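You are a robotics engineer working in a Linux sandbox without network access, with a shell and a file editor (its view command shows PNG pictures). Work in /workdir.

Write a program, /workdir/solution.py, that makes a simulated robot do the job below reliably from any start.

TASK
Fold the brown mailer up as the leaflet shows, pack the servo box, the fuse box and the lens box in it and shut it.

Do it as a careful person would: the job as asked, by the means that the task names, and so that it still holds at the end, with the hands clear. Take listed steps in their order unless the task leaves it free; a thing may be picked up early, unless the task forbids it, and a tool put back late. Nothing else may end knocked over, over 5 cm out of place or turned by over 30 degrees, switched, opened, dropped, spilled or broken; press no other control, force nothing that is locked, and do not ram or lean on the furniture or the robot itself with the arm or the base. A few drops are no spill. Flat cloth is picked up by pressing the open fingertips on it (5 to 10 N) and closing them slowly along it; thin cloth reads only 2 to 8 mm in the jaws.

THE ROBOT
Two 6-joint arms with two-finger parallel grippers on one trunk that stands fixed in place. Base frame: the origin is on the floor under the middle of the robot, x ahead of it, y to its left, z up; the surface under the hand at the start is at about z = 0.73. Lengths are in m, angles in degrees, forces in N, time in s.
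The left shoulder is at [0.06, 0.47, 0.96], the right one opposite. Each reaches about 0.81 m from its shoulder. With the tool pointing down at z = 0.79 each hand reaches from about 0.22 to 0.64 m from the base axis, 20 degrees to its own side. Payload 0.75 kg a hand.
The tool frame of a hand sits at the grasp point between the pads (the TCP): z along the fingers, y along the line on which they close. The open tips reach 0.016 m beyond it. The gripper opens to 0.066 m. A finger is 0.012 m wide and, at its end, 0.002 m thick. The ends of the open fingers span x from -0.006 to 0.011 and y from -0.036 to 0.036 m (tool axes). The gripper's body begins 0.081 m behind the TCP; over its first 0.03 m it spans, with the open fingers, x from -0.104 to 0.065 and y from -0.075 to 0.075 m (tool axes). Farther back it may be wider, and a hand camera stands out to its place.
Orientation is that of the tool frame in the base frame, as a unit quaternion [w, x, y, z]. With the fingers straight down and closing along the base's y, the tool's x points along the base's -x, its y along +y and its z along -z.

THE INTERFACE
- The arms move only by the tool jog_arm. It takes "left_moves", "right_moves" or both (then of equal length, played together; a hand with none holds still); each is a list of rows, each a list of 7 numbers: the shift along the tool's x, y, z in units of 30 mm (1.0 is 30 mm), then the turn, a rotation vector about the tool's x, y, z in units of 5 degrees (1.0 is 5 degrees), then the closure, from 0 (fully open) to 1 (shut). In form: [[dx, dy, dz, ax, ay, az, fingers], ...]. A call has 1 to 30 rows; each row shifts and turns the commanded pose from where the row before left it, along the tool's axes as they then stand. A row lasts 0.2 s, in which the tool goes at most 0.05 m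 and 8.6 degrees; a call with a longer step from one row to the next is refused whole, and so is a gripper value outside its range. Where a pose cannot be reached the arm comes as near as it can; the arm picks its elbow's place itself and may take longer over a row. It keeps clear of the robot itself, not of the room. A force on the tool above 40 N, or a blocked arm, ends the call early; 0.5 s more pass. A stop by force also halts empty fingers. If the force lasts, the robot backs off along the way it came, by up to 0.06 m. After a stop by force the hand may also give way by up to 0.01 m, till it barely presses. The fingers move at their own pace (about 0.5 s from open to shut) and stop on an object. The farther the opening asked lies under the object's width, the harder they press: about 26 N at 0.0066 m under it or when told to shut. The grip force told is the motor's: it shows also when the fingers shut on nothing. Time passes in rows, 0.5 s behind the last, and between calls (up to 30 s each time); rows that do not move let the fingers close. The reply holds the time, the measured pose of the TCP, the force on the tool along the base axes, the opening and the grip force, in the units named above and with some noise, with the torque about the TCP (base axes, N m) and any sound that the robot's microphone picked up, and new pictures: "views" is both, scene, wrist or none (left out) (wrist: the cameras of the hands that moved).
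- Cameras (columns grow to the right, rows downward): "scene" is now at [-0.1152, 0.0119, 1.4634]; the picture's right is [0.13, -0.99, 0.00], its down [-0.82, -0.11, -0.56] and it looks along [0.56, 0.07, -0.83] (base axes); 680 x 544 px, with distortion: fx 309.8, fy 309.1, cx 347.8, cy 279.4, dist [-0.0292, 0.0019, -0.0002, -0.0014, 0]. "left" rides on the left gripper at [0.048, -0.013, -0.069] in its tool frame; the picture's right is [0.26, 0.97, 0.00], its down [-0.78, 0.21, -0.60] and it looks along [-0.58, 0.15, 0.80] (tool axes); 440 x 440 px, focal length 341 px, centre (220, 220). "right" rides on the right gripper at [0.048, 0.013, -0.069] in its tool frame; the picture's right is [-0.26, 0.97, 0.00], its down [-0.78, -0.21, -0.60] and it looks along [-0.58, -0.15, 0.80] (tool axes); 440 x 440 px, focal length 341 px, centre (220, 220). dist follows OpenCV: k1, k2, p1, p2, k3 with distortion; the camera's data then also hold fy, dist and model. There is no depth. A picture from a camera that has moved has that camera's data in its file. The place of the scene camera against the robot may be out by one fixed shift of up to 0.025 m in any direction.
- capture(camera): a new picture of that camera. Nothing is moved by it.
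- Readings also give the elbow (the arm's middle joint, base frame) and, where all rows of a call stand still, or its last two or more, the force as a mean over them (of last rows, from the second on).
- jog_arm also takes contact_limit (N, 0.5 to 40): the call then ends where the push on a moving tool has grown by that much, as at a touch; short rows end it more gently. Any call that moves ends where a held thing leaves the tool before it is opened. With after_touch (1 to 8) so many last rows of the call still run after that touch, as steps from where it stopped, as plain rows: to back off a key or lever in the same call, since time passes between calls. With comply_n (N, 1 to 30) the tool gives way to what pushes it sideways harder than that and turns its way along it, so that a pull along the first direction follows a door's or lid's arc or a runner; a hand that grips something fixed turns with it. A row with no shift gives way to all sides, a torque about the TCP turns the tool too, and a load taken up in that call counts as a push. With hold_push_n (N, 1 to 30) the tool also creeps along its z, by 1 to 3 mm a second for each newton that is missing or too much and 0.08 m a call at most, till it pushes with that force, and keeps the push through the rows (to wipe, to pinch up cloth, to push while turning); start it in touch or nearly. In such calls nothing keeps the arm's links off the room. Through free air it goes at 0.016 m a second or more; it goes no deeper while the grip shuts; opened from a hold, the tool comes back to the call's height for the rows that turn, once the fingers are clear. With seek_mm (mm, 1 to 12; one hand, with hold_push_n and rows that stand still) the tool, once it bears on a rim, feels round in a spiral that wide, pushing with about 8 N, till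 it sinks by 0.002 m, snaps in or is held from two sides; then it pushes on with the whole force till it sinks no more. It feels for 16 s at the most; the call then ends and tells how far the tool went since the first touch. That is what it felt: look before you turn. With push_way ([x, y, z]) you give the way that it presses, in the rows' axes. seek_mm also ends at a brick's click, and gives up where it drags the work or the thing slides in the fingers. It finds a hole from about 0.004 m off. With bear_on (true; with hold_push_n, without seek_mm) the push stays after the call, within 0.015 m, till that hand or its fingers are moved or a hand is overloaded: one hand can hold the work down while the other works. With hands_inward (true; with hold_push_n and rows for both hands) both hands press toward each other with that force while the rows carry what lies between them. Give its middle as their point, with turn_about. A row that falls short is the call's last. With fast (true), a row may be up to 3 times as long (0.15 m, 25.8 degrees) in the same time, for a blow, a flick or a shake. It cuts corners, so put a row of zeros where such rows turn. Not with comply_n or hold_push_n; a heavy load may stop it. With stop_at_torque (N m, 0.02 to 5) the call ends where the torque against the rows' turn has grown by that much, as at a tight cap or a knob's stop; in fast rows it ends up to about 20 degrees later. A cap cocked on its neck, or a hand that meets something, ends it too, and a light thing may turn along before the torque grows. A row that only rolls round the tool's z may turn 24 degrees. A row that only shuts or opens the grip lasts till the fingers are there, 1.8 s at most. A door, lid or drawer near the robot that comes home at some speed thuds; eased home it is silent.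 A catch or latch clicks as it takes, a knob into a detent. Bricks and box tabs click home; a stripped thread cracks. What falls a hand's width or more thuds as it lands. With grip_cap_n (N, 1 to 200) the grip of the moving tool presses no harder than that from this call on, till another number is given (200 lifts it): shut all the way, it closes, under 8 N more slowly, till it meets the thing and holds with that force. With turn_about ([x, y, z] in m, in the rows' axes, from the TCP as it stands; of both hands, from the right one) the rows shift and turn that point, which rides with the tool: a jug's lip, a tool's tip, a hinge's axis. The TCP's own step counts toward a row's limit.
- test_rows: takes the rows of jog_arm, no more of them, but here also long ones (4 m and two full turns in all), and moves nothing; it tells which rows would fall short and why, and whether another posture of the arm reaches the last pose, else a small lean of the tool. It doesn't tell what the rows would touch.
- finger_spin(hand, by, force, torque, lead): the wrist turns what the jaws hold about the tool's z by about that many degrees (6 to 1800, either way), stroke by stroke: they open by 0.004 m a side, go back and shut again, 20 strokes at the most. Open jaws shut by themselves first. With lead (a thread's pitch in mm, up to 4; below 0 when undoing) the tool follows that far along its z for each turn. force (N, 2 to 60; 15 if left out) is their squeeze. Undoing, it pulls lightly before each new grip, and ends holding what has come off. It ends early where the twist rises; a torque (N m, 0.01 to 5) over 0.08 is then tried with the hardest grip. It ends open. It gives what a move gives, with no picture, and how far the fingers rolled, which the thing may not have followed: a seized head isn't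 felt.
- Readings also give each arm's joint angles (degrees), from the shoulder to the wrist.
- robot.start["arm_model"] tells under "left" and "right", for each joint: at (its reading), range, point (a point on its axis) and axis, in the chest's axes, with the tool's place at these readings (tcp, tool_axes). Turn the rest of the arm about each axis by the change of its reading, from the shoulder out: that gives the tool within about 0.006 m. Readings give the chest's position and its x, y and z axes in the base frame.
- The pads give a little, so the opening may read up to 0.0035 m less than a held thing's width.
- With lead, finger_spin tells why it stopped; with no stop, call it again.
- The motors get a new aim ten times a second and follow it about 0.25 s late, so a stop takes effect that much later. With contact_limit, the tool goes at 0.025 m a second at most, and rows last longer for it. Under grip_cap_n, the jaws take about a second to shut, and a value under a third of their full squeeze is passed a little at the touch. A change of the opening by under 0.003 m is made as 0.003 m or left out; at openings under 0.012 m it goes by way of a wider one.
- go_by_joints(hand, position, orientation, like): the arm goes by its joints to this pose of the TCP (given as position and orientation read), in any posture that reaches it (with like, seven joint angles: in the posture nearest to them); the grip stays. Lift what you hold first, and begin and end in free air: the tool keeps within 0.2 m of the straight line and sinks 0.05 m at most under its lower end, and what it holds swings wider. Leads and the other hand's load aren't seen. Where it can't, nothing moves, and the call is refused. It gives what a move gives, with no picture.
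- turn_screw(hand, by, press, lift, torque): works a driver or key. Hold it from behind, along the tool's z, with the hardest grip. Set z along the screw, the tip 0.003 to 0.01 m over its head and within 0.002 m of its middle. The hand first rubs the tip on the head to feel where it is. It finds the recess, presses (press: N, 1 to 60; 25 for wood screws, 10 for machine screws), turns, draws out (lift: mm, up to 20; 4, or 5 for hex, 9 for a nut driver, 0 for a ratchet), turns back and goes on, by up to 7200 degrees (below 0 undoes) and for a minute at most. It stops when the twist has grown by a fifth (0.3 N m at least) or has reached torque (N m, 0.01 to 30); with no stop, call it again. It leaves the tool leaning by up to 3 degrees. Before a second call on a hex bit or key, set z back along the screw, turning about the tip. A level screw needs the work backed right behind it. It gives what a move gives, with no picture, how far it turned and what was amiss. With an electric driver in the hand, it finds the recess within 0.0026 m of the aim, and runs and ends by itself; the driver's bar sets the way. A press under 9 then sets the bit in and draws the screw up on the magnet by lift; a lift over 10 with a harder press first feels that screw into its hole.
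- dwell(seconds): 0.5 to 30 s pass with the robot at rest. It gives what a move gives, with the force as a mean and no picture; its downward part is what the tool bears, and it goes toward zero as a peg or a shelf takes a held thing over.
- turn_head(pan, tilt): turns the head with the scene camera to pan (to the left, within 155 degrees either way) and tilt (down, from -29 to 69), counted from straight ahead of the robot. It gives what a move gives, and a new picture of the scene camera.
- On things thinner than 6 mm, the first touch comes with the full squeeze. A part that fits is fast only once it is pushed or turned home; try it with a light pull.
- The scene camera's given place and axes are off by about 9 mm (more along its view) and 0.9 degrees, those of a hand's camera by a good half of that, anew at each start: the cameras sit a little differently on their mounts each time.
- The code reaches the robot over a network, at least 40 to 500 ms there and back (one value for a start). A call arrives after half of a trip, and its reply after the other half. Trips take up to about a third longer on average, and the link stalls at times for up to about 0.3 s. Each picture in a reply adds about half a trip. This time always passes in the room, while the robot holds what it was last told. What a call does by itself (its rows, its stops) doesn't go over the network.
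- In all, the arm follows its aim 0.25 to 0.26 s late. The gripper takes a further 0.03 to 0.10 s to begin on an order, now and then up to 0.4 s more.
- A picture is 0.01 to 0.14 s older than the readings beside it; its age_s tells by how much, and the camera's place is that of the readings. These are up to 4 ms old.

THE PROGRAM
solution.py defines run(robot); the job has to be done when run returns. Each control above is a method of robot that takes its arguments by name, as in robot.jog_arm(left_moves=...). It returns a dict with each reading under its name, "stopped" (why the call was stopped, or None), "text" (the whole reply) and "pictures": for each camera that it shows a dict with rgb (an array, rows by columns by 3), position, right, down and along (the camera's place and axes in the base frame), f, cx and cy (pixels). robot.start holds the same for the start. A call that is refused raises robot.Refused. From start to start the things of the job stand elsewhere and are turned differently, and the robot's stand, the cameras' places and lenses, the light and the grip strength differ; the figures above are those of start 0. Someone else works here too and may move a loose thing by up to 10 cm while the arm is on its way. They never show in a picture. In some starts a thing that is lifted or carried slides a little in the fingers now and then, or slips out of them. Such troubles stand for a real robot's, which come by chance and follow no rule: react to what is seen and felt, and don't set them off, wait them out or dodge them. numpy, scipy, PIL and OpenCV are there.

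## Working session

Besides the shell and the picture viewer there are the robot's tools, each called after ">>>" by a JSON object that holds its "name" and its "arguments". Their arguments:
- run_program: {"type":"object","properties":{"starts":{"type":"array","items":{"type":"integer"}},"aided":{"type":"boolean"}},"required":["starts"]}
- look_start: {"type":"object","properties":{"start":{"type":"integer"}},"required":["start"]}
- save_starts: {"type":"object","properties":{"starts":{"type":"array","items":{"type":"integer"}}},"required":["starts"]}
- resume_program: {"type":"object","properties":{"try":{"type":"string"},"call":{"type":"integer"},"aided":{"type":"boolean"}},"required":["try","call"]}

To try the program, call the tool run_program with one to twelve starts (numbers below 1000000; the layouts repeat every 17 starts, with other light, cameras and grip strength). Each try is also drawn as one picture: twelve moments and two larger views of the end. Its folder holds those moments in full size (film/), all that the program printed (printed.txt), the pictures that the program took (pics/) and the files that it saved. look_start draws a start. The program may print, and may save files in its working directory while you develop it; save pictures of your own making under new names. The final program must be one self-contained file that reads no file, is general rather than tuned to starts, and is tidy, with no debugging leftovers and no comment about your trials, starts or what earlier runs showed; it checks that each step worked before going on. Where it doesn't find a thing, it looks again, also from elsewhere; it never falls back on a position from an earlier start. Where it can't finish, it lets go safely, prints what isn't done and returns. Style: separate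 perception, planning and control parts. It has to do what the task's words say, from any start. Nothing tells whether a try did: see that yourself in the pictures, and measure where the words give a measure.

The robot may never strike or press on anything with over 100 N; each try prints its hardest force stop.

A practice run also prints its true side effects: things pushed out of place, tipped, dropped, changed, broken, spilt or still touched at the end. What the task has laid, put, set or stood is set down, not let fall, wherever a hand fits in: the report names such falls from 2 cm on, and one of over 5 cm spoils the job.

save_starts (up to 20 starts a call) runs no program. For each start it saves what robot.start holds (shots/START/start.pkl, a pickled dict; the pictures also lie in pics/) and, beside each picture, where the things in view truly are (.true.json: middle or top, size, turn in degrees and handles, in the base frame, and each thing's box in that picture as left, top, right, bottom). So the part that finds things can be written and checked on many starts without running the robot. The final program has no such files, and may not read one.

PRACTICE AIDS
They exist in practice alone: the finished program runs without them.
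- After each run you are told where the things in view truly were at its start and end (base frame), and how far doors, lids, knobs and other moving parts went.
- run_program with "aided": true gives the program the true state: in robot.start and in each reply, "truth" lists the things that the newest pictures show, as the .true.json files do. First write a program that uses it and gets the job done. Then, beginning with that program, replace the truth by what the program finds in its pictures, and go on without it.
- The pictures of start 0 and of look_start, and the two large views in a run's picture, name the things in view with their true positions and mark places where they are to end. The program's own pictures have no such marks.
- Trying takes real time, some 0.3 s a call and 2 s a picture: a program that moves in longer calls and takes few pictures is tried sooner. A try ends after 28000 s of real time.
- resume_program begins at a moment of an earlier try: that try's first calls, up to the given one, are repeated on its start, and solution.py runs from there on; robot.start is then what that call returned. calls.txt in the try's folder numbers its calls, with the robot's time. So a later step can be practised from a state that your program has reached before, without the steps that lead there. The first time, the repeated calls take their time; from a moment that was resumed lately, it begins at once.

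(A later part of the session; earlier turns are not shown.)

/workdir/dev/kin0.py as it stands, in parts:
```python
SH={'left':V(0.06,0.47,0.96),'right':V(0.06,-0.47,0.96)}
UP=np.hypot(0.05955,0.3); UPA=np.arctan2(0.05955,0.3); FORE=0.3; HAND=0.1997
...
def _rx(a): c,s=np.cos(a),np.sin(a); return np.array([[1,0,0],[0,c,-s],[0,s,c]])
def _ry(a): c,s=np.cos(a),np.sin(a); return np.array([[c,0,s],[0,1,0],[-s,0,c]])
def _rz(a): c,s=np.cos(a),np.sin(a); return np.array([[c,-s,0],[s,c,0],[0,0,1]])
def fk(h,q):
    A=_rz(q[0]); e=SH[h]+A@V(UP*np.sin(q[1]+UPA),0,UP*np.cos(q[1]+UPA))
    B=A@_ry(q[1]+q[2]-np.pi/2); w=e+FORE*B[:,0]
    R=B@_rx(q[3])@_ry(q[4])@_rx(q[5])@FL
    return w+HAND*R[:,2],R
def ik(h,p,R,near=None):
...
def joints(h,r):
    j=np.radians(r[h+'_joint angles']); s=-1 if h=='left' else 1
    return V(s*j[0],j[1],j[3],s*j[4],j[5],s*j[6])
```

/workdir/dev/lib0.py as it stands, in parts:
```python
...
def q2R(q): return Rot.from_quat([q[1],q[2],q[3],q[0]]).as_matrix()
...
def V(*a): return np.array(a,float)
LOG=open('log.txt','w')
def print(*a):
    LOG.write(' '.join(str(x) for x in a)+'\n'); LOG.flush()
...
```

```bash
cd /workdir; cat dev/e1.py dev/e2.py dev/mk.sh dev/mont.py; cat shots/4/pics/000_scene.true.json 2>/dev/null | head -c 3500; ls shots/4 shots/4/pics
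```

```text
def land(b,h,press):
    for i in range(30):
        b.shift(h,(0,0,-0.002),tag='touch')
        if b.pose(h)[0][2]-b.des[h][0][2]>press: break
def run(robot):
    b=Rob(robot)
    W,Rm=b.frame()
    RL=Rm@rx(-30)@DOWN; RR=Rm@rx(8)@DOWN
    b.go(left=[tip(W(0,0.05,0.02),RL,1)],right=[tip(W(0,-0.228,0.02),RR,0,-1)],settle=1)
    b.go(left=[tip(W(0,0.05,0.005),RL,1)],right=[tip(W(0,-0.228,0.003),RR,0,-1)])
    land(b,'left',0.006)
    land(b,'right',0.003)
    for g in (0.1,0.2,0.3,0.4,0.5):
        b.shift('right',(0,0,0),g=g,tag='close',hold=2)
    b.cap('right')
    t0=b.des['right'][0]+RR@V(0.002,-0.033*(1-g),0.016)
    for a in range(3,31,3):
        d=0.11*V(0,1-np.cos(np.radians(a)),np.sin(np.radians(a)))
        b.go(right=[tip(t0+Rm@d,Rm@rx(8+1.2*a)@DOWN,g,-1)],tag=f'arc {a}',step=0.003)
    for v,z in ((-0.185,0.055),(-0.175,0.058),(-0.165,0.061),(-0.155,0.064)):
        b.go(right=[tip(W(0,v-0.004,z),Rm@rx(45)@DOWN,g,-1)],tag=f'carry {v}',step=0.003)
    b.cap('right')
    for v,z in ((-0.165,0.061),(-0.175,0.058),(-0.19,0.055),(-0.23,0.05)):
        b.go(right=[tip(W(0,v-0.004,z),Rm@rx(45)@DOWN,g,-1)],tag=f'release {v}',step=0.003)
    b.go(right=[tip(W(0,-0.23,0.012),Rm@rx(50)@DOWN,1)],views='wrist')
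    W,Rm=b.frame()
    R=Rm@rx(50)@DOWN
    b.go(right=[tip(W(0,-0.16,0.012),R,1),tip(W(0,-0.135,0.025),R,1)],step=0.008)
    for v,z,w in ((-0.097,0.04,0),(-0.097,0.04,10),(-0.097,0.04,0),(-0.075,0.037,0),(-0.06,0.025,0)):
        b.go(right=[tip(W(0,v,z),R,1)],step=0.006,tag=f'push {v}')
        if w: b.absorb(robot.dwell(seconds=w)); print('dwell',b.angles())
        b.go(right=[tip(W(0,-0.14,0.035),R,1)],step=0.01,tag='back')
        b.absorb(robot.dwell(seconds=5)); print('dwell',b.angles())
    b.absorb(robot.dwell(seconds=30)); print('dwell',b.angles())
    b.cap('scene')
    b.save()
CAM={'left':(V(0.048,-0.013,-0.069),V(-0.58,0.15,0.80)),'right':(V(0.048,0.013,-0.069),V(-0.58,-0.15,0.80))}
def run(robot):
    b=Rob(robot); rng=np.random.default_rng(3)
    W,Rm=b.frame()
    park={'left':(V(0.3,0.33,0.98),DOWN,0),'right':(V(0.3,-0.33,0.98),DOWN,0)}
    b.go(left=[park['left']],right=[park['right']],views='both')
    for h,s in (('left',1),('right',-1)):
        n=0
        while n<22:
            R=rx(-s*rng.uniform(-5,50))@ry(rng.uniform(-20,35))@rz(-s*rng.uniform(-30,120))@DOWN
            d=R@CAM[h][1]
            if d[2]>-0.55: continue
            tgt=W(rng.uniform(-0.07,0.2),s*rng.uniform(0.0,0.14),0)
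            dist=rng.uniform(0.14,0.3)
            p=tgt-d*dist-R@CAM[h][0]
            if p[2]<0.78 or (p-0.1*R[:,2])[0]<0.28: continue
            q=ik(h,p,R,near=b.q[h])
            if q is None or q[2]<0.6 or q[4]<0.3 or abs(q[3])>2.2 or abs(q[5])>2.6: continue
            mid=[lerp(b.des[h],(p,R,0),t) for t in np.linspace(0,1,12)]
            qs=[ik(h,m[0],m[1],near=b.q[h]) for m in mid]
            if any(x is None or x[4]<0.25 for x in qs): continue
            b.go(**{h:[(p,R,0)]},views='wrist',hold=1); n+=1
        p,R,g=b.des[h]
        robot.go_by_joints(hand=h,position=list(park[h][0]),orientation=R2q(DOWN))
    b.save()
#!/bin/bash
cd /workdir; cat "${@/#/dev/}" > solution.py; python3 -m py_compile solution.py
import sys
from PIL import Image, ImageDraw
def mont(files,out,cols=3,scale=1.0):
    ims=[Image.open(f).convert('RGB') for f in files]
    ims=[i.resize((int(i.width*scale),int(i.height*scale)),Image.LANCZOS) for i in ims]
    w=max(i.width for i in ims);h=max(i.height for i in ims)
    W=Image.new('RGB',(w*cols,h*((len(ims)+cols-1)//cols)))
    for k,i in enumerate(ims):
        ImageDraw.Draw(i).text((3,3),files[k].split('/')[-1],fill=(255,255,0))
        W.paste(i,((k%cols)*w,(k//cols)*h))
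    W.save(out)
if __name__=='__main__':
    mont(sys.argv[4:],sys.argv[1],int(sys.argv[2]),float(sys.argv[3]))
{"time_s": 0.0, "things": [{"name": "brown mailer", "centre": [0.306, 0.06, 0.731], "size": [0.186, 0.113, 0.003], "yaw": -89.0, "tilt": 0, "foot_top_z": [0.73, 0.733], "box": [266, 303, 349, 351]}, {"name": "servo box", "centre": [0.438, -0.231, 0.739], "size": [0.058, 0.036, 0.018], "yaw": -18.0, "tilt": 0, "foot_top_z": [0.73, 0.748], "box": [410, 261, 428, 285]}, {"name": "brown mailer inside", "top": [0.31, 0.06, 0.733], "size": [0.142, 0.086], "yaw": -89.0}, {"name": "fuse box", "centre": [0.296, 0.344, 0.739], "size": [0.05, 0.034, 0.018], "yaw": -11.0, "tilt": 0, "foot_top_z": [0.73, 0.748], "box": [170, 323, 195, 348]}, {"name": "lens box", "centre": [0.403, 0.298, 0.739], "size": [0.044, 0.036, 0.018], "yaw": 87.0, "tilt": 0, "foot_top_z": [0.73, 0.748], "box": [200, 288, 222, 304]}, {"name": "brown mailer right outer wall", "centre": [0.307, -0.063, 0.731], "moves": "turns", "axis": [-1.0, -0.01, 0.0], "pivot": [0.307, -0.034, 0.731], "now": -0.0, "shut_open": [90.0, 0.0], "box": [345, 301, 376, 345]}, {"name": "brown mailer right wall top", "centre": [0.307, -0.096, 0.731], "moves": "turns", "axis": [-1.0, -0.01, 0.0], "pivot": [0.307, -0.093, 0.731], "now": 0.0, "shut_open": [90.0, 0.0], "box": [369, 302, 377, 342]}, {"name": "brown mailer right back ear", "centre": [0.392, -0.054, 0.731], "handles": [[0.388, -0.074, 0.731]], "moves": "turns", "axis": [-1.0, -0.01, 0.0], "pivot": [0.394, -0.03, 0.731], "now": 0.0, "shut_open": [90.0, 0.0], "box": [343, 285, 364, 302]}, {"name": "brown mailer right inner wall", "centre": [0.308, -0.129, 0.731], "handles": [[0.308, -0.15, 0.731]], "moves": "turns", "axis": [-1.0, -0.01, 0.0], "pivot": [0.307, -0.099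, 0.731], "now": 0.0, "shut_open": [90.0, 0.0], "box": [372, 302, 402, 342]}, {"name": "brown mailer left back ear", "centre": [0.39, 0.175, 0.731], "handles": [[0.386, 0.195, 0.731]], "moves": "turns", "axis": [1.0, 0.01, 0.0], "pivot": [0.392, 0.15, 0.731], "now": 0.0, "shut_open": [90.0, 0.0], "box": [249, 289, 271, 309]}, {"name": "brown mailer right front ear", "centre": [0.222, -0.056, 0.731], "handles": [[0.227, -0.076, 0.731]], "moves": "turns", "axis": [-1.0, -0.01, 0.0], "pivot": [0.22, -0.031, 0.731], "now": -0.0, "shut_open": [90.0, 0.0], "box": [348, 344, 371, 356]}, {"name": "brown mailer left inner wall", "centre": [0.304, 0.248, 0.731], "handles": [[0.304, 0.269, 0.731]], "moves": "turns", "axis": [1.0, 0.01, 0.0], "pivot": [0.305, 0.219, 0.731], "now": 0.0, "shut_open": [90.0, 0.0], "box": [210, 311, 241, 353]}, {"name": "brown mailer left wall top", "centre": [0.305, 0.215, 0.731], "moves": "turns", "axis": [1.0, 0.01, 0.0], "pivot": [0.305, 0.212, 0.731], "now": 0.0, "shut_open": [90.0, 0.0], "box": [237, 311, 244, 352]}, {"name": "brown mailer right lid wing", "centre": [0.478, -0.043, 0.731], "handles": [[0.49, -0.063, 0.731]], "moves": "turns", "axis": [-1.0, -0.01, 0.0], "pivot": [0.476, -0.021, 0.731], "now": 0.0, "shut_open": [90.0, 0.0], "box": [336, 254, 356, 284]}, {"name": "brown mailer back wall", "centre": [0.392, 0.06, 0.731], "moves": "turns", "axis": [0.01, -1.0, 0.0], "pivot": [0.363, 0.06, 0.731], "now": -0.0, "shut_open": [90.0, 0.0], "box": [270, 284, 344, 308]}, {"name": "brown mailer left outer wall", "centre": [0.305, 0.183, 0.731], "moves": "turns", "axis": [1.0, 0.01, 0.0], "pivot": [0.305, 0.153, 0.731], "now": -0.0, "shut_open": [90.0, 0.0], "box": [238, 308, 269, 354]}]}shots/4:
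pics
start.pkl

shots/4/pics:
000_left.json
000_left.png
000_left.true.json
000_right.json
000_right.png
000_right.true.json
000_scene.json
000_scene.png
000_scene.true.json
```

```bash
cd /workdir; ls runs/015_start4 runs/015_start4/pics | head -70; python3 dev/mont.py /tmp/m.png 6 0.48 $(ls runs/015_start4/pics/*right*.png | head -24)
```

```text
runs/015_start4:
calls.txt
film
film.png
log.pkl
log.txt
pics
printed.txt
solution.py

runs/015_start4/pics:
000_left.json
000_left.png
000_right.json
000_right.png
000_scene.json
000_scene.png
001_left.json
001_left.png
001_right.json
001_right.png
001_scene.json
001_scene.png
002_left.json
002_left.png
003_left.json
003_left.png
005_left.json
005_left.png
006_left.json
006_left.png
008_left.json
008_left.png
009_left.json
009_left.png
010_left.json
010_left.png
012_left.json
012_left.png
013_left.json
013_left.png
015_left.json
015_left.png
016_left.json
016_left.png
018_left.json
018_left.png
019_left.json
019_left.png
020_left.json
020_left.png
022_left.json
022_left.png
023_left.json
023_left.png
025_left.json
025_left.png
026_left.json
026_left.png
028_left.json
028_left.png
029_left.json
029_left.png
030_left.json
030_left.png
032_left.json
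032_left.png
035_right.json
035_right.png
036_right.json
```

View /tmp/m.png

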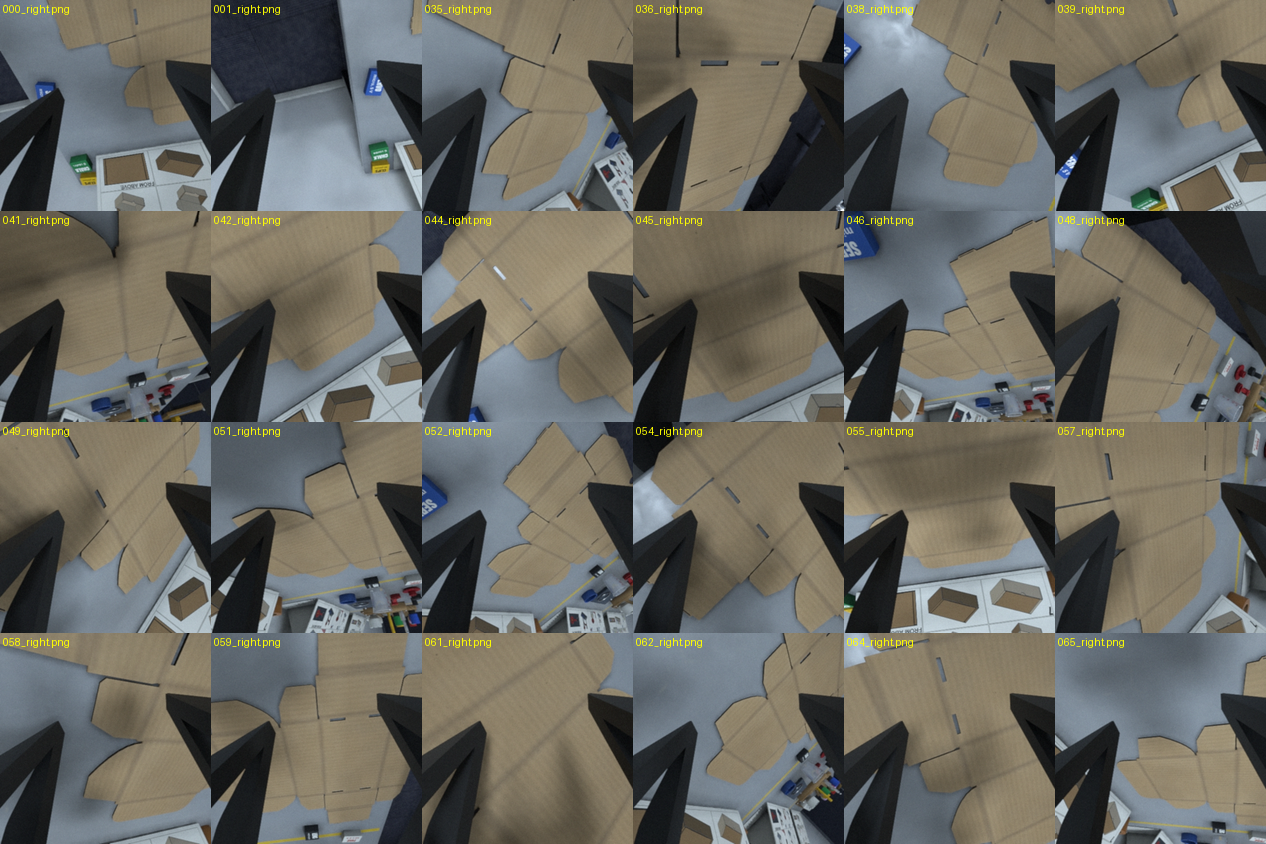

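View /workdir/shots/4/pics/000_scene.png

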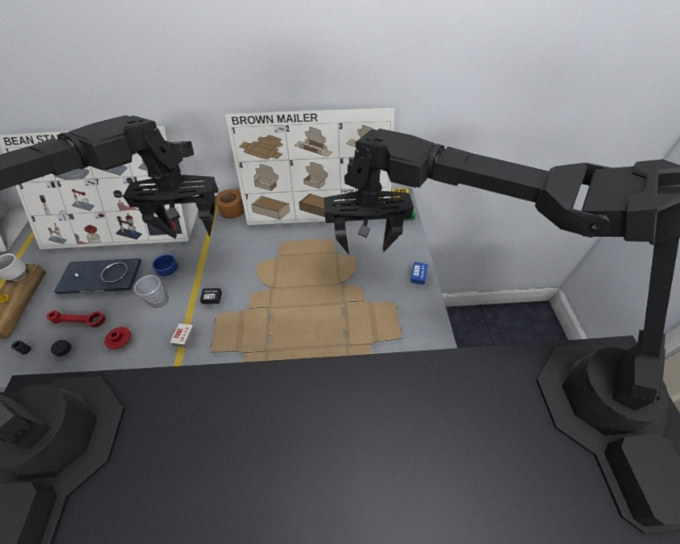

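```bash
cd /workdir; cat > dev/cal0.py <<'E'
import pickle,numpy as np,cv2
from scipy.spatial.transform import Rotation as Rot
def views(run):
    L=pickle.load(open(run+'/log.pkl','rb')); out=[]; M=None
    for r in L:
        for t in r.get('truth',[]):
            if t['name']=='brown mailer': M=t
        for c,p in r.get('pictures',{}).items():
            if c in('left','right'): out.append((c,p,r,M))
    return out
def cam(p): return np.array(p['position']),np.array([p['right'],p['down'],p['along']]).T
def rect(p,c,R,M,res=0.0005,z=0.733):
    us=np.arange(0.3,-0.14,-res); vs=np.arange(0.24,-0.24,-res)
    U,Vv=np.meshgrid(us,vs,indexing='ij'); a=np.radians(M['yaw']+90)
    P=np.stack([M['centre'][0]+np.cos(a)*U-np.sin(a)*Vv,M['centre'][1]+np.sin(a)*U+np.cos(a)*Vv,0*U+z],-1)
    Q=(P-c)@R; ok=Q[...,2]>0.01
    x=np.where(ok,p['f']*Q[...,0]/Q[...,2]+p['cx'],-9); y=np.where(ok,p['f']*Q[...,1]/Q[...,2]+p['cy'],-9)
    return cv2.remap(p['rgb'],x.astype('f4'),y.astype('f4'),cv2.INTER_CUBIC)
E
python3 - <<'E'
import sys; sys.path.insert(0,'dev')
from cal0 import *
v=views('runs/015_start4'); print(len(v)); print({k:x for k,x in v[5][1].items() if k!='rgb'}); print(v[5][2]['text'][:1500])
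R=[x for x in v if x[0]=='right']
ims=[rect(R[i][1],*cam(R[i][1]),R[i][3])[:,:,::-1] for i in (14,19)]
cv2.imwrite('/tmp/m.png',cv2.resize(np.hstack(ims),None,fx=0.68,fy=0.68,interpolation=cv2.INTER_AREA))
E
```

```text
48
{'position': array([0.4062, 0.121 , 0.8916]), 'right': array([-0.7063,  0.5807, -0.4051]), 'down': array([0.5383, 0.812 , 0.2257]), 'along': array([ 0.4599, -0.0587, -0.8861]), 'f': 341.1, 'cx': 220.0, 'cy': 220.0, 'age_s': 0.029}
time: 11.5
left_position: [0.4432, 0.1146, 0.8159]
left_orientation: [-0.049, -0.256, 0.926, -0.273]
left_contact_force: [0.7, -1.0, 2.2]
left_wrist_torque: [0.03, -0.01, -0.16]
left_gripper_width: 0.066
left_finger_force: 0.0
left_joint angles: [33.7, 34.0, 0.0, 95.4, 43.3, 37.2, 32.5]
left_elbow: [0.241, 0.3489, 1.1751]
right_position: [0.2985, -0.331, 0.9848]
right_orientation: [-0.006, -0.003, 1.0, -0.003]
right_contact_force: [3.0, 2.3, -0.2]
right_wrist_torque: [-0.02, -0.03, -0.07]
right_gripper_width: 0.066
right_finger_force: 0.2
right_joint angles: [30.3, -13.1, 0.0, 118.8, 0.0, 75.2, 30.0]
right_elbow: [0.0519, -0.475, 1.266]
left joints allow a turn about the tool's z of: [200.0, -140.0]
chest position: [-0.0, 0.0001, 0.96]
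chest axes: [[1.0, 0.0, 0.0], [0.0, 1.0, 0.0], [0.0, 0.0, 1.0]]
head pan, tilt: [-3.5, 52.7]
```

View /tmp/m.png

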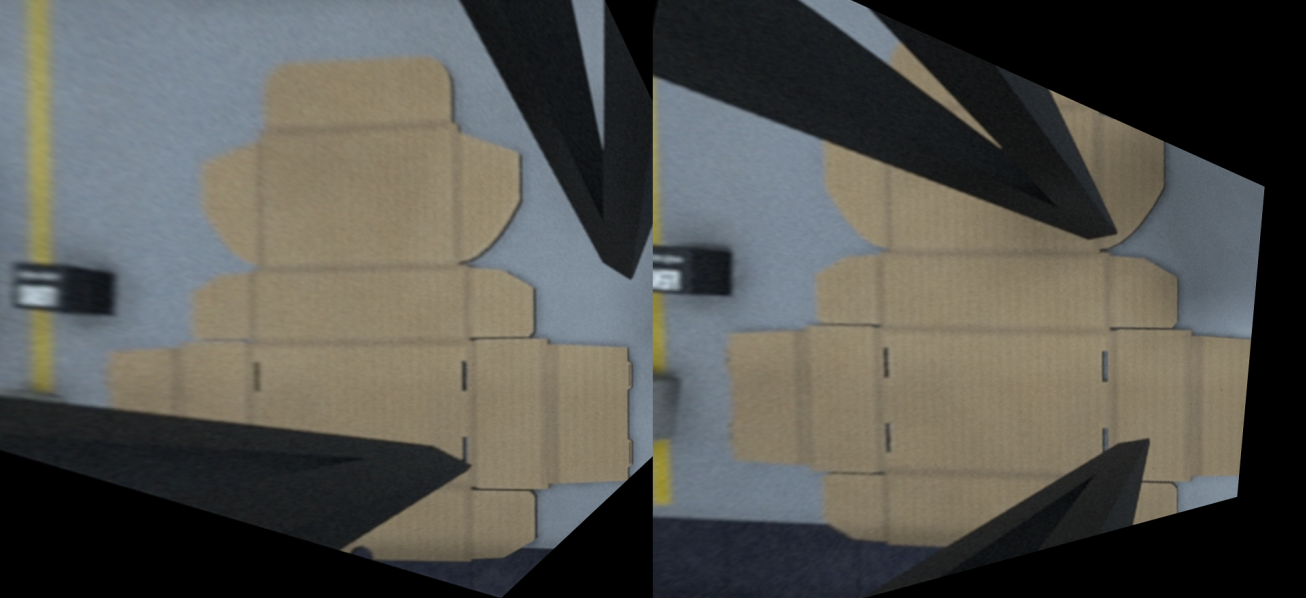

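```bash
cd /workdir; cat > dev/cal1.py <<'E'
import sys; sys.path.insert(0,'dev')
from cal0 import *
from scipy.ndimage import map_coordinates
HALF=np.array([(-115,12),(-115,89.7),(-114,89.7),(-113,115),(-100,140),(-62,140),(-58,136),(-56.5,136),(-56.5,159),(-53,159),(-53,215.5),(-40,215.5),(-40,218),(-18,218),(-18,215.5),
 (18,215.5),(18,218),(40,218),(40,215.5),(53,215.5),(53,159),(56.5,159),(56.5,136),(58,136),(62,140),(100,140),(113,115),(114,89.7),(118,86),(127,106),(147,122),(172,132),(205,132),(220,82),(225.5,78),(260,78),(273,73),(278,60),(278,0)])
def samples(half,step=4,minlen=6):
    P=[];T=[];I=[];F=[]
    for s in (1,-1):
        for i,(a,b) in enumerate(zip(half[:-1],half[1:])):
            L=np.linalg.norm(b-a)
            if L<minlen: continue
            n=max(1,int((L-3)/step)); t=(b-a)/L
            for k in range(n):
                f=(1.5+(L-3)*(k+.5)/n)/L; p=a+(b-a)*f
                P.append((p[0],s*p[1],3)); T.append((-t[1],s*t[0],0)); I.append(i); F.append(f)
    return np.array(P)/1000,np.array(T),np.array(I),np.array(F)
def Mframe(M): return np.array([*M['centre'][:2],0.73]),Rot.from_euler('z',M['yaw']+90,degrees=True).as_matrix()
def proj(p,c,R,P):
    Q=(P-c)@R; z=np.maximum(Q[:,2],1e-3); return p['f']*Q[:,:2]/z[:,None]+[p['cx'],p['cy']],Q[:,2]
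def brown(rgb):
    f=cv2.GaussianBlur(rgb.astype('f4'),(0,0),0.8); return f[...,0]-f[...,2]
def search(img,mask,x,n,rng):
    s=np.arange(-rng-3,rng+3.01,0.5); pts=x[:,None,:]+s[None,:,None]*n[:,None,:]
    v=map_coordinates(img,[pts[...,1],pts[...,0]],order=1,cval=np.nan); bad=map_coordinates(mask,[pts[...,1],pts[...,0]],order=0,cval=1)>0
    v[bad]=np.nan
    g=np.nan_to_num(v[:,:-6]-v[:,6:],nan=0); ss=s[3:-3]
    k=np.argmax(g*np.exp(-(ss/rng)**2/2),1); i=np.arange(len(x)); k=np.clip(k,1,len(ss)-2)
    a,b,c=g[i,k-1],g[i,k],g[i,k+1]; d=np.clip(0.5*(a-c)/np.minimum(a-2*b+c,-1e-6),-1,1)
    return ss[k]+0.5*d,(b>14)&(a>0)&(c>0)
def fit(p,c,R,P,N,mask,rngs=(40,30,20,12,8,5,3,3)):
    img=brown(p['rgb']); c0,R0=c,R
    for rng in rngs:
        x,z=proj(p,c,R,P); t=proj(p,c,R,P+1e-4*np.cross(N,[0,0,1]))[0]-x; t/=np.linalg.norm(t,axis=1)[:,None]+1e-12
        n=np.c_[t[:,1],-t[:,0]]; n*=np.sign(((proj(p,c,R,P+1e-4*N)[0]-x)*n).sum(1))[:,None]
        d,ok=search(img,mask,x,n,rng); ok&=z>0.03
        if ok.sum()<15: return None
        e=x+d[:,None]*n
        for it in range(3):
            def res(a):
                cc=c+a[:3]; RR=Rot.from_rotvec(a[3:]).as_matrix()@R
                return ((proj(p,cc,RR,P[ok])[0]-e[ok])*n[ok]).sum(1),np.r_[(cc-c0)/0.012,Rot.from_matrix(RR@R0.T).as_rotvec()/0.06]
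            r,q=res(np.zeros(6)); D=[res(1e-5*a) for a in np.eye(6)]
            J=np.array([(a-r)/1e-5 for a,b in D]).T; K=np.array([(b-q)/1e-5 for a,b in D]).T
            sg=max(0.5,rng/5); w=1/(1+(r/sg)**2)/sg**2/4
            H=J.T@(w[:,None]*J)+K.T@K; a=-np.linalg.solve(H,J.T@(w*r)+K.T@q); c=c+a[:3]; R=Rot.from_rotvec(a[3:]).as_matrix()@R
    return dict(c=c,R=R,ok=ok,e=e,n=n,r=r,H=H)
def masks(v):
    out={}
    for h in('left','right'):
        a=np.percentile([x[1]['rgb'].max(2) for x in v if x[0]==h],85,axis=0)<85
        out[h]=cv2.dilate(a.astype('u1'),np.ones((9,9),'u1'))
    return out
def fitall(run,half):
    v=views(run); mk=masks(v); P,N,I,F=samples(half); out=[]
    for h,p,r,M in v:
        o,A=Mframe(M); c,R=cam(p); f=fit(p,A.T@(c-o),A.T@R,P,N,mk[h])
        if f: f.update(h=h,p=p,reply=r,M=M,mask=mk[h]); out.append(f)
    return out
def mosaic(fs,res=0.00025):
    us=np.arange(0.29,-0.125,-res); vs=np.arange(0.0,-0.23,-res); U,W=np.meshgrid(us,vs,indexing='ij')
    acc=np.zeros(U.shape+(3,),'f4'); ws=np.zeros(U.shape,'f4')
    for f in fs:
        for s in(1,-1):
            x,z=proj(f['p'],f['c'],f['R'],np.stack([U,s*W,0*U+0.003],-1).reshape(-1,3)); x=x.reshape(U.shape+(2,)).astype('f4'); z=z.reshape(U.shape)
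            w=cv2.remap((1-f['mask']).astype('f4'),x,None,cv2.INTER_LINEAR)*(z>0.03)*(f['c'][2]/np.maximum(z,0.03)**3)**2
            acc+=w[...,None]*cv2.remap(f['p']['rgb'],x,None,cv2.INTER_CUBIC); ws+=w
    return (acc/np.maximum(ws,1e-9)[...,None]).astype('u1')
if __name__=='__main__':
    fs=fitall('runs/015_start4',HALF)
    print([(int(f['ok'].sum()),round(float(np.median(abs(f['r']))),2)) for f in fs])
    good=[f for f in fs if f['ok'].sum()>90 and np.median(abs(f['r']))<0.9]
    m=mosaic(good)[:,:,::-1].copy()
    for u,v in HALF: cv2.circle(m,(int(v*4),int((290-u)*4)),2,(0,0,255),-1)
    cv2.imwrite('/tmp/m.png',cv2.resize(cv2.rotate(m,cv2.ROTATE_90_COUNTERCLOCKWISE),None,fx=0.78,fy=0.78,interpolation=cv2.INTER_AREA))
E
time python3 dev/cal1.py
```

```text
[(112, 0.42), (39, 0.46), (55, 0.29), (115, 0.44), (63, 0.37), (177, 0.49), (85, 0.41), (140, 0.5), (106, 0.4), (119, 0.23), (133, 0.46), (80, 0.42), (78, 0.6), (63, 0.31), (85, 0.44), (157, 0.38), (49, 0.76), (140, 0.48), (154, 0.6), (141, 0.32), (88, 0.42), (123, 0.38), (25, 0.43), (174, 0.48), (168, 0.46), (86, 0.33), (163, 0.43), (90, 0.38), (101, 0.3), (96, 0.41), (123, 0.72), (69, 0.13), (206, 0.45), (159, 0.53), (134, 0.34), (147, 0.42), (272, 0.54), (103, 0.53), (70, 0.14), (136, 0.35), (120, 0.53), (192, 0.55), (26, 0.27), (175, 0.37), (52, 0.34), (193, 0.35)]
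real	0m7.635s
user	0m12.288s
sys	0m0.963s
```

View /tmp/m.png

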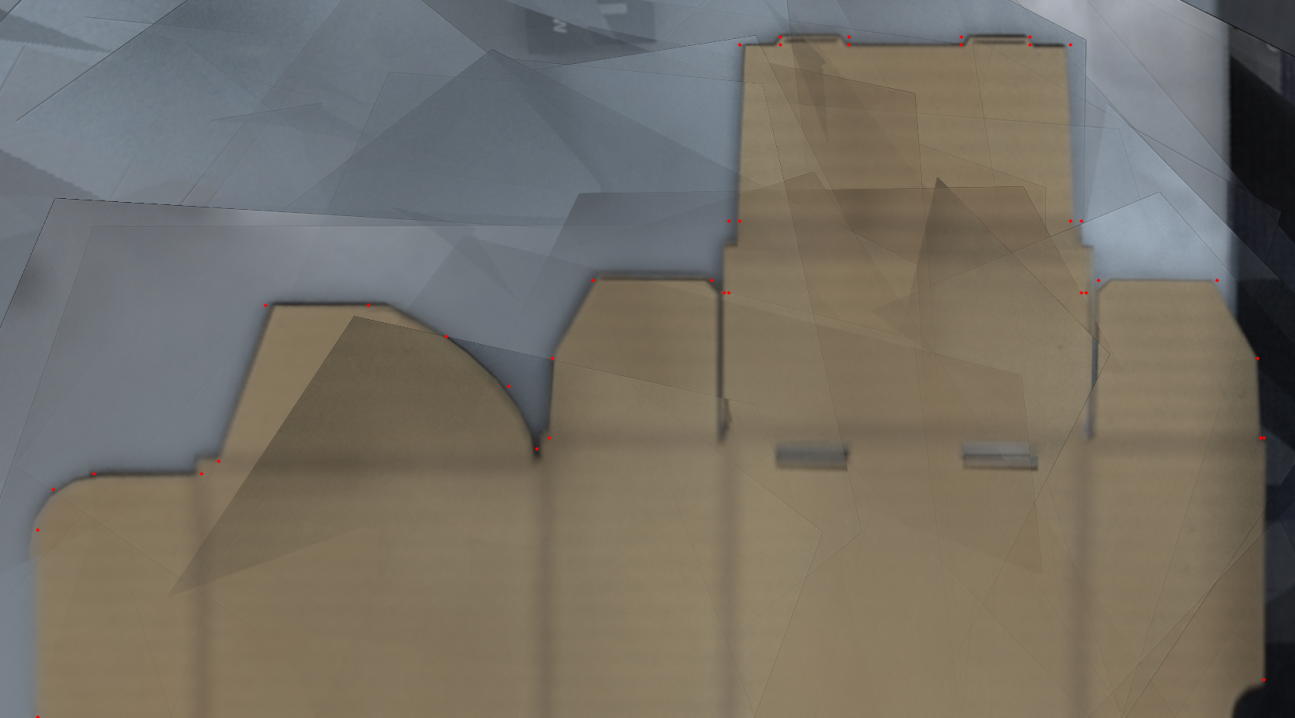

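```bash
cd /workdir; cat > dev/cal2.py <<'E'
import sys; sys.path.insert(0,'dev')
from cal1 import *
H=np.array([(-115,12),(-115.2,89.7),(-113.2,115),(-100,140),(-65,140),(-61,136),(-60.5,93),(-58,93),(-58,151),(-54,151),(-51.5,215.5),(-41,215.5),(-39,218),(-20,218),(-18,215.5),
 (18,215.5),(20,218),(39,218),(41,215.5),(51.5,215.5),(54,151),(58,151),(58,93),(60,93),(60.5,136),(65,140),(100,140),(113,115),(114,89.7),(118.5,84),(122,95),(128,104),(137,114),(147,122),(167,132.5),(203,132.5),(220,83),(227,82),(227,78),(260,78),(269,75.5),(275.5,69),(278,60),(278,0)],float)
for it in range(4):
    fs=fitall('runs/015_start4',H)+[f for f in fitall('runs/015_start6',H)]
    fs=[f for f in fs if f['ok'].sum()>90 and np.median(abs(f['r']))<0.9]
    P,N,I,F=samples(H); A=[];b=[]
    sgn=np.where(np.arange(len(P))<len(P)//2,1,-1)
    for f in fs:
        x,z=proj(f['p'],f['c'],f['R'],P); k=((proj(f['p'],f['c'],f['R'],P+1e-3*N)[0]-x)*f['n']).sum(1)
        for j,r in zip(np.where(f['ok'])[0],f['r']):
            w=1/np.sqrt(1+(r/0.6)**2); a=np.zeros((len(H),2)); n=N[j,:2]*[1,sgn[j]]
            a[I[j]]=(1-F[j])*n*k[j]; a[I[j]+1]=F[j]*n*k[j]; A.append(w*a.ravel()); b.append(-w*r)
    A=np.array(A); b=np.array(b); d=np.linalg.solve(A.T@A+8*np.eye(A.shape[1]),A.T@b).reshape(-1,2); H=H+d
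    print(len(fs),np.median(abs(np.concatenate([f['r'] for f in fs]))),abs(d).max())
m=mosaic(fs); g=m.astype(float).sum(2)
def ridge(prof,coord,guess):
    s=cv2.GaussianBlur(prof[None],(0,0),6)[0]-cv2.GaussianBlur(prof[None],(0,0),20)[0]; k=np.where(abs(coord-guess)<5)[0]; return round(coord[k[np.argmin(s[k])]],2)
us=290-np.arange(g.shape[0])/4; vs=np.arange(g.shape[1])/4
print([ridge(g[:,80:280].mean(1),us,u) for u in(-56.5,56.5,115.8,225.5)],[ridge(g[(290-b)*4:(290-a)*4].mean(0),vs,v) for a,b,v in((-10,10,93),(70,100,89.7),(-100,-70,89.7),(140,200,82),(-40,40,155.6))])
print(np.round(H,1).tolist())
pickle.dump((H,fs),open('/tmp/fs.pkl','wb'))
m=m[:,:,::-1].copy()
for u,v in H: cv2.circle(m,(int(v*4),int((290-u)*4)),2,(0,0,255),-1)
cv2.imwrite('/tmp/m.png',cv2.resize(cv2.rotate(m,cv2.ROTATE_90_COUNTERCLOCKWISE),None,fx=0.78,fy=0.78,interpolation=cv2.INTER_AREA))
E
time python3 dev/cal2.py
```

```text
66 0.3532270388413412 0.6751207665803975
65 0.285213883672713 0.5341064815307583
66 0.24398483700739954 0.43864897372471195
64 0.21342539299913305 0.32709741174228973
[np.float64(-56.25), np.float64(56.5), np.float64(115.25), np.float64(225.0)] [np.float64(92.25), np.float64(88.5), np.float64(88.0), np.float64(81.25), np.float64(158.5)]
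[[-115.4, 12.0], [-115.5, 89.1], [-111.8, 115.9], [-98.5, 140.4], [-64.7, 140.6], [-60.4, 136.3], [-60.2, 93.0], [-57.7, 93.0], [-58.3, 151.0], [-54.4, 151.0], [-51.3, 215.3], [-41.0, 215.3], [-39.0, 218.3], [-20.0, 218.4], [-18.0, 215.3], [18.0, 215.4], [20.0, 218.6], [39.0, 218.6], [41.0, 215.6], [51.1, 215.6], [54.4, 151.0], [58.3, 151.0], [57.8, 93.0], [60.3, 93.0], [60.3, 136.8], [64.2, 141.6], [98.3, 141.7], [112.3, 116.6], [114.0, 90.1], [118.7, 84.5], [121.5, 94.8], [128.0, 104.5], [137.3, 113.6], [147.6, 121.6], [165.2, 132.0], [202.0, 132.0], [219.3, 83.4], [227.1, 82.7], [227.0, 77.7], [259.8, 77.7], [268.4, 74.5], [274.7, 68.5], [278.7, 59.9], [278.8, 0.0]]
real	0m40.090s
user	0m42.490s
sys	0m2.663s
```

View /tmp/m.png

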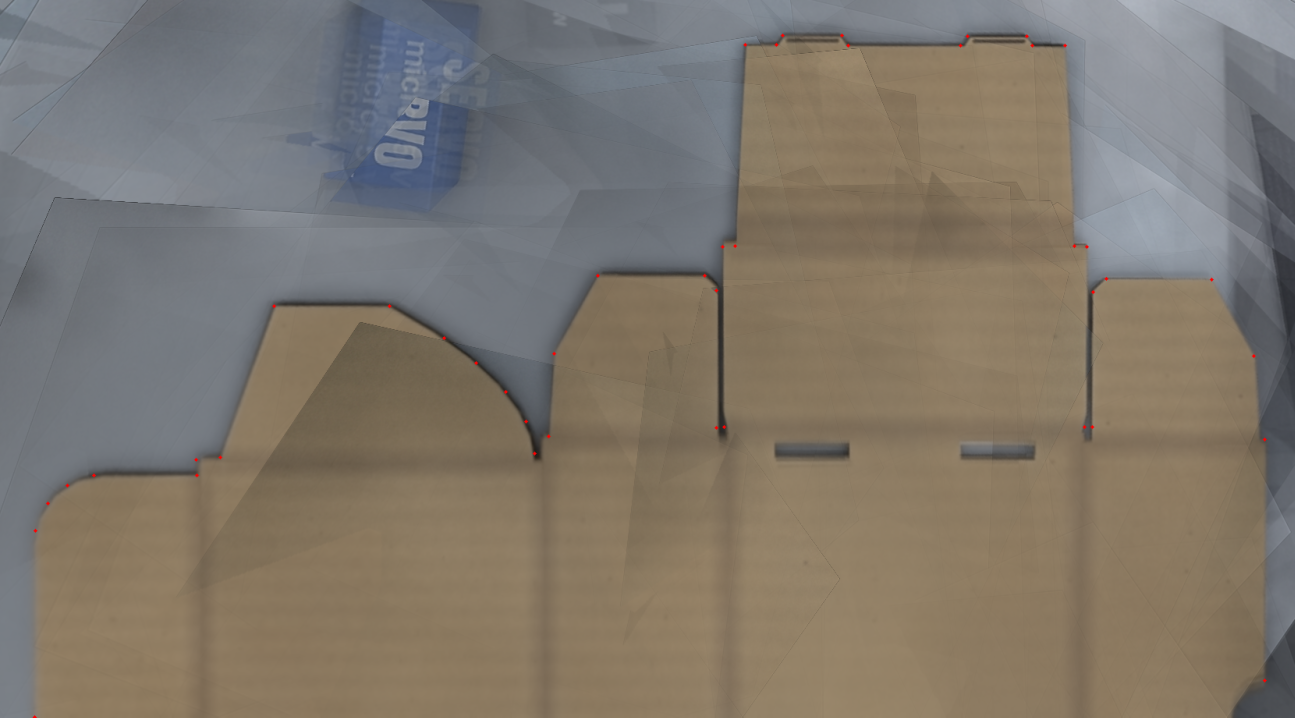

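```bash
cd /workdir; cat > dev/cal3.py <<'E'
import sys; sys.path.insert(0,'dev')
from cal1 import *
from scipy.optimize import least_squares
exec(open('dev/lib0.py').read().replace("LOG=open('log.txt','w')","").replace("def print","def _p")); exec(open('dev/kin0.py').read())
H,_=pickle.load(open('/tmp/fs.pkl','rb')); H=H*[1.002,1.003]
import os
if not os.path.exists('/tmp/fs2.pkl'): pickle.dump({r:fitall('runs/015_start%d'%r,H) for r in(4,6)},open('/tmp/fs2.pkl','wb'))
D=pickle.load(open('/tmp/fs2.pkl','rb'))
def frames(h,q):
    A=_rz(q[0]); e=SH[h]+A@V(UP*np.sin(q[1]+UPA),0,UP*np.cos(q[1]+UPA)); B=A@_ry(q[1]+q[2]-np.pi/2); w=e+FORE*B[:,0]; C=B@_rx(q[3]); Dd=C@_ry(q[4])
    return [SH[h],SH[h],e,w,w,w],[V(0,0,1),A[:,1],A[:,1],B[:,0],C[:,1],Dd[:,0]]
def grav(h,q):
    o,a=frames(h,q); p,R=fk(h,q)
    ms=[(0.79,(o[1]+o[2])/2+0.3*(o[2]-o[1])/2,1),(0.32+0.41,o[2]+0.6*(o[3]-o[2]),2),(0.115+0.42+0.17,p+R@V(0.005,0,-0.12),5)]
    return np.array([sum(a[j]@np.cross(c-o[j],V(0,0,-9.81*m)) for m,c,k in ms if k>=j) for j in range(6)])
for run in D:
  for h in('left','right'):
    fs=[f for f in D[run] if f['h']==h and f['ok'].sum()>70 and np.median(abs(f['r']))<0.5]
    prev=None
    for f in fs:
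        r=f['reply']; p,R=np.array(r[h+'_position']),q2R(r[h+'_orientation']); f['q']=ik(h,p,R,near=joints(h,r)); c,C=cam(f['p']); f['mc']=R.T@(c-p); f['mR']=Rot.from_matrix(R.T@C).as_matrix(); f['g']=grav(h,f['q'])
    def model(a,f):
        p,R=fk(h,f['q']+a[:6]+a[12:18]*f['g']); p=p+a[21:24]
        o,A=Mframe(f['M']); o=o+V(a[18],a[19],0); A=_rz(a[20])@A
        return A.T@(p+R@(f['mc']+a[6:9])-o),A.T@R@Rot.from_rotvec(a[9:12]).as_matrix()@f['mR']
    def tiperr(a,f):
        c,R=model(a,f); t=f['mR'].T@(V(0,0,0.016)-f['mc']); return (f['c']+f['R']@t)-(c+R@t)
    for name,sg in (('none',np.full(24,1e-9)),('offs',np.r_[[0.05]*6,[0.005]*3,[0.02]*3,[1e-9]*6,0.001,0.001,0.01,[1e-9]*3]),('flex',np.r_[[0.05]*6,[0.005]*3,[0.02]*3,1e-9,0.01,0.02,0.1,0.1,1e-9,0.001,0.001,0.01,[1e-9]*3])):
        def res(x):
            a=x*sg; out=[x]
            for f in fs:
                c,R=model(a,f); d=np.r_[f['c']-c,Rot.from_matrix(f['R']@R.T).as_rotvec()]
                out.append(np.linalg.cholesky(np.linalg.inv(np.linalg.inv(f['H'])+np.diag([0.0005**2]*3+[0.002**2]*3))).T@d)
            return np.concatenate(out)
        s=least_squares(res,np.zeros(24),loss='soft_l1',f_scale=2); a=s.x*sg; E=np.array([tiperr(a,f) for f in fs])*1000
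        print(run,h,len(fs),name,'chi',np.sqrt(np.mean(s.fun**2)).round(2),'tip mean',E.mean(0).round(1),'sd',E.std(0).round(1))
        if name!='none': print('    dq',np.degrees(a[:6]).round(1),'mount',(1000*a[6:9]).round(1),np.degrees(a[9:12]).round(1),'k',np.degrees(a[13:17]).round(2),'M',(a[18:20]*1000).round(1),np.degrees(a[20]).round(2))
E
time python3 dev/cal3.py; python3 - <<'E'
import json
for s in range(17):
    T=json.load(open(f'/workdir/shots/{s}/pics/000_scene.true.json'))['things']
    print(s,[(t['name'][:5],t['centre'][:2],t['yaw'],t['size'][:2] if s<2 or t['size'][0] not in(0.186,0.058,0.05,0.044) else '') for t in T if t['name'] in('brown mailer','servo box','fuse box','lens box')])
E
```

```text
4 left 17 none chi 9.05 tip mean [-3.6  0.1  9.4] sd [3.2 5.9 1.7]
4 left 17 offs chi 0.88 tip mean [-0.4 -0.1  0. ] sd [1.3 0.5 0.8]
    dq [ 0.3 -0.3  0.4 -1.6 -1.1  0.9] mount [ 3.1 -6.5 -7.4] [-0.5  0.4  0.3] k [ 0. -0. -0. -0.] M [ 1.  -1.1] -0.97
4 left 17 flex chi 0.86 tip mean [-0.3 -0.1 -0. ] sd [1.2 0.6 0.8]
    dq [ 0.3 -0.4  0.3 -1.5 -1.2  0.9] mount [ 3.2 -6.4 -7.4] [-0.5  0.4  0.3] k [ 0.01  0.07 -0.09  0.24] M [ 0.8 -0.8] -0.95
4 right 20 none chi 7.92 tip mean [ 4.3 -3.7  7.1] sd [3.5 2.6 1.7]
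4 right 20 offs chi 0.9 tip mean [-0.   0.3  0.3] sd [0.6 0.8 0.7]
    dq [-0.9 -0.3  0.4  2.3  0.  -1.7] mount [ 3.6 -3.3 -5.3] [ 0.1 -0.1 -0.1] k [ 0. -0.  0. -0.] M [-0.7 -1.3] -0.44
4 right 20 flex chi 0.84 tip mean [-0.   0.3  0.3] sd [0.6 0.8 0.8]
    dq [-0.9 -0.6  0.5  2.2  0.1 -1.6] mount [ 3.5 -3.3 -5.1] [ 0.1 -0.1 -0.1] k [ 0.04 -0.06 -0.6   0.45] M [-0.6 -1. ] -0.47
6 left 16 none chi 18.32 tip mean [-4.2 -0.4 -5.8] sd [7.  5.3 3.8]
6 left 16 offs chi 1.1 tip mean [-0.  -0.3  0. ] sd [0.7 0.6 0.7]
    dq [-2.1  0.3 -0.2  6.9  0.  -1.2] mount [ 0.7 -1.1 -0.9] [-0.1 -0.  -0.2] k [-0.  0. -0. -0.] M [-1.2  5.1] -0.69
6 left 16 flex chi 0.98 tip mean [-0.  -0.2  0. ] sd [0.6 0.5 0.7]
    dq [-2.3  0.4 -0.6  7.   0.2 -1.4] mount [ 0.6 -1.1 -1.1] [-0.1 -0.1 -0.2] k [ 0.01  0.13 -0.96  1.43] M [-1.2  4.4] -0.64
6 right 21 none chi 10.27 tip mean [1.6 3.9 4.3] sd [2.3 2.  0.9]
6 right 21 offs chi 0.71 tip mean [0.1 0.1 0.3] sd [0.8 0.5 0.7]
    dq [-0.2 -0.1 -0.   1.3 -0.9 -3.6] mount [-1.8  0.5 -1.6] [ 0.4 -0.2 -0.5] k [ 0. -0.  0.  0.] M [0.5 0.9] 0.36
6 right 21 flex chi 0.68 tip mean [0.1 0.1 0.3] sd [0.8 0.5 0.6]
    dq [-0.2 -0.5  0.4  1.3 -0.8 -3.6] mount [-1.8  0.5 -1.3] [ 0.4 -0.2 -0.5] k [ 0.04 -0.16 -0.08 -0.07] M [0.5 0.8] 0.36
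0 [('brown', [0.343, 0.106], -91.0, [0.186, 0.113]), ('servo', [0.516, -0.097], -16.0, [0.058, 0.036]), ('fuse ', [0.496, 0.279], 172.0, [0.05, 0.034]), ('lens ', [0.447, 0.362], -115.0, [0.044, 0.036])]
1 [('brown', [0.271, 0.008], -80.0, [0.186, 0.113]), ('servo', [0.427, -0.268], 32.0, [0.058, 0.036]), ('fuse ', [0.395, 0.26], 176.0, [0.05, 0.034]), ('lens ', [0.242, 0.288], 130.0, [0.044, 0.036])]
2 [('brown', [0.318, -0.034], -114.0, ''), ('servo', [0.349, -0.276], 32.0, ''), ('fuse ', [0.408, 0.239], 119.0, ''), ('lens ', [0.269, 0.169], 66.0, '')]
3 [('brown', [0.277, 0.036], -106.0, ''), ('servo', [0.373, -0.202], -158.0, ''), ('fuse ', [0.292, 0.298], -170.0, ''), ('lens ', [0.476, 0.29], 120.0, '')]
4 [('brown', [0.306, 0.06], -89.0, ''), ('servo', [0.438, -0.231], -18.0, ''), ('fuse ', [0.296, 0.344], -11.0, ''), ('lens ', [0.403, 0.298], 87.0, '')]
5 [('brown', [0.323, 0.058], -111.0, ''), ('servo', [0.375, -0.202], 12.0, ''), ('fuse ', [0.525, 0.35], 27.0, ''), ('lens ', [0.577, 0.161], -147.0, '')]
6 [('brown', [0.344, 0.061], -100.0, ''), ('servo', [0.464, -0.163], 73.0, ''), ('fuse ', [0.3, 0.353], -173.0, ''), ('lens ', [0.423, 0.326], 26.0, '')]
7 [('brown', [0.347, -0.014], -53.0, ''), ('servo', [0.503, -0.252], 179.0, ''), ('fuse ', [0.31, 0.279], 149.0, ''), ('lens ', [0.314, 0.212], -167.0, '')]
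8 [('brown', [0.274, 0.084], -102.0, ''), ('servo', [0.353, -0.118], 12.0, ''), ('fuse ', [0.417, 0.324], -114.0, ''), ('lens ', [0.312, 0.39], 62.0, '')]
9 [('brown', [0.279, 0.081], -121.0, ''), ('servo', [0.36, -0.196], -162.0, ''), ('fuse ', [0.517, 0.248], -29.0, ''), ('lens ', [0.258, 0.316], -136.0, '')]
10 [('brown', [0.318, 0.015], -116.0, ''), ('servo', [0.341, -0.228], 113.0, ''), ('fuse ', [0.52, 0.158], 13.0, ''), ('lens ', [0.235, 0.292], -89.0, '')]
11 [('brown', [0.3, 0.184], -114.0, ''), ('servo', [0.326, -0.127], -19.0, ''), ('fuse ', [0.284, 0.432], -134.0, ''), ('lens ', [0.463, 0.411], 69.0, '')]
12 [('brown', [0.286, -0.045], -78.0, ''), ('servo', [0.477, -0.236], 81.0, ''), ('fuse ', [0.238, 0.276], 42.0, ''), ('lens ', [0.391, 0.171], -156.0, '')]
13 [('brown', [0.256, 0.061], -86.0, ''), ('servo', [0.302, -0.264], -111.0, ''), ('fuse ', [0.25, 0.341], 63.0, ''), ('lens ', [0.479, 0.257], -28.0, '')]
14 [('brown', [0.32, 0.096], -120.0, ''), ('servo', [0.301, -0.168], -28.0, ''), ('fuse ', [0.288, 0.327], 176.0, ''), ('lens ', [0.375, 0.372], 64.0, '')]
15 [('brown', [0.23, 0.191], -107.0, ''), ('servo', [0.45, -0.067], -84.0, ''), ('fuse ', [0.394, 0.412], 25.0, ''), ('lens ', [0.439, 0.321], -70.0, '')]
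16 [('brown', [0.257, 0.007], -92.0, ''), ('servo', [0.429, -0.212], -114.0, ''), ('fuse ', [0.345, 0.297], -47.0, ''), ('lens ', [0.426, 0.232], 159.0, '')]
real	0m14.271s
user	0m11.662s
sys	0m0.386s
```

```bash
cd /workdir; cat > /tmp/a.py <<'E'
import sys; sys.path.insert(0,'dev')
from cal1 import *
exec(open('dev/lib0.py').read().replace("LOG=open('log.txt','w')","").replace("def print","def _p"))
mounts={(4,'left'):([3.1,-6.5,-7.4],[-.5,.4,.3]),(4,'right'):([3.6,-3.3,-5.3],[.1,-.1,-.1]),(6,'left'):([.7,-1.1,-.9],[-.1,0,-.2]),(6,'right'):([-1.8,.5,-1.6],[.4,-.2,-.5])}
ims=[]
for (run,h),(dt,dr) in mounts.items():
    v=[x for x in views('runs/015_start%d'%run) if x[0]==h]
    im=np.median([x[1]['rgb'] for x in v],axis=0).astype('u1'); p=v[3][1]; r=v[3][2]
    P,R=np.array(r[h+'_position']),q2R(r[h+'_orientation']); c,C=cam(p); mc=R.T@(c-P)+V(*dt)/1000; mR=Rot.from_rotvec(np.radians(dr)).as_matrix()@R.T@C
    print(h,(R.T@(c-P)).round(4),p['f'],r[h+'_gripper_width'])
    im=(255*(im/255.)**0.55).astype('u1'); im=cv2.resize(im,None,fx=4,fy=4,interpolation=cv2.INTER_CUBIC)
    for s in(1,-1):
        pts=np.array([(x,s*y,0.016) for x in(-0.006,0.006) for y in(0.033,0.036)]); x,_=proj(p,mc,mR,pts)
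        for k,a in enumerate(x): cv2.circle(im,tuple(int(4*b+2) for b in a),3,[(255,0,0),(255,255,0),(0,255,0),(0,255,255)][k],-1)
        m=(4*x.mean(0)).astype(int); ims.append(cv2.getRectSubPix(im,(320,320),(float(m[0]),float(m[1]+40))))
cv2.imwrite('/tmp/m.png',np.vstack([np.hstack(ims[0::2]),np.hstack(ims[1::2])])[:,:,::-1])
E
python3 /tmp/a.py
```

```text
left [ 0.0466 -0.0132 -0.0693] 341.1 0.066
right [ 0.048   0.013  -0.0687] 341.1 0.066
left [ 0.0472 -0.0133 -0.0695] 341.1 0.066
right [ 0.0478  0.0129 -0.069 ] 341.1 0.066
```

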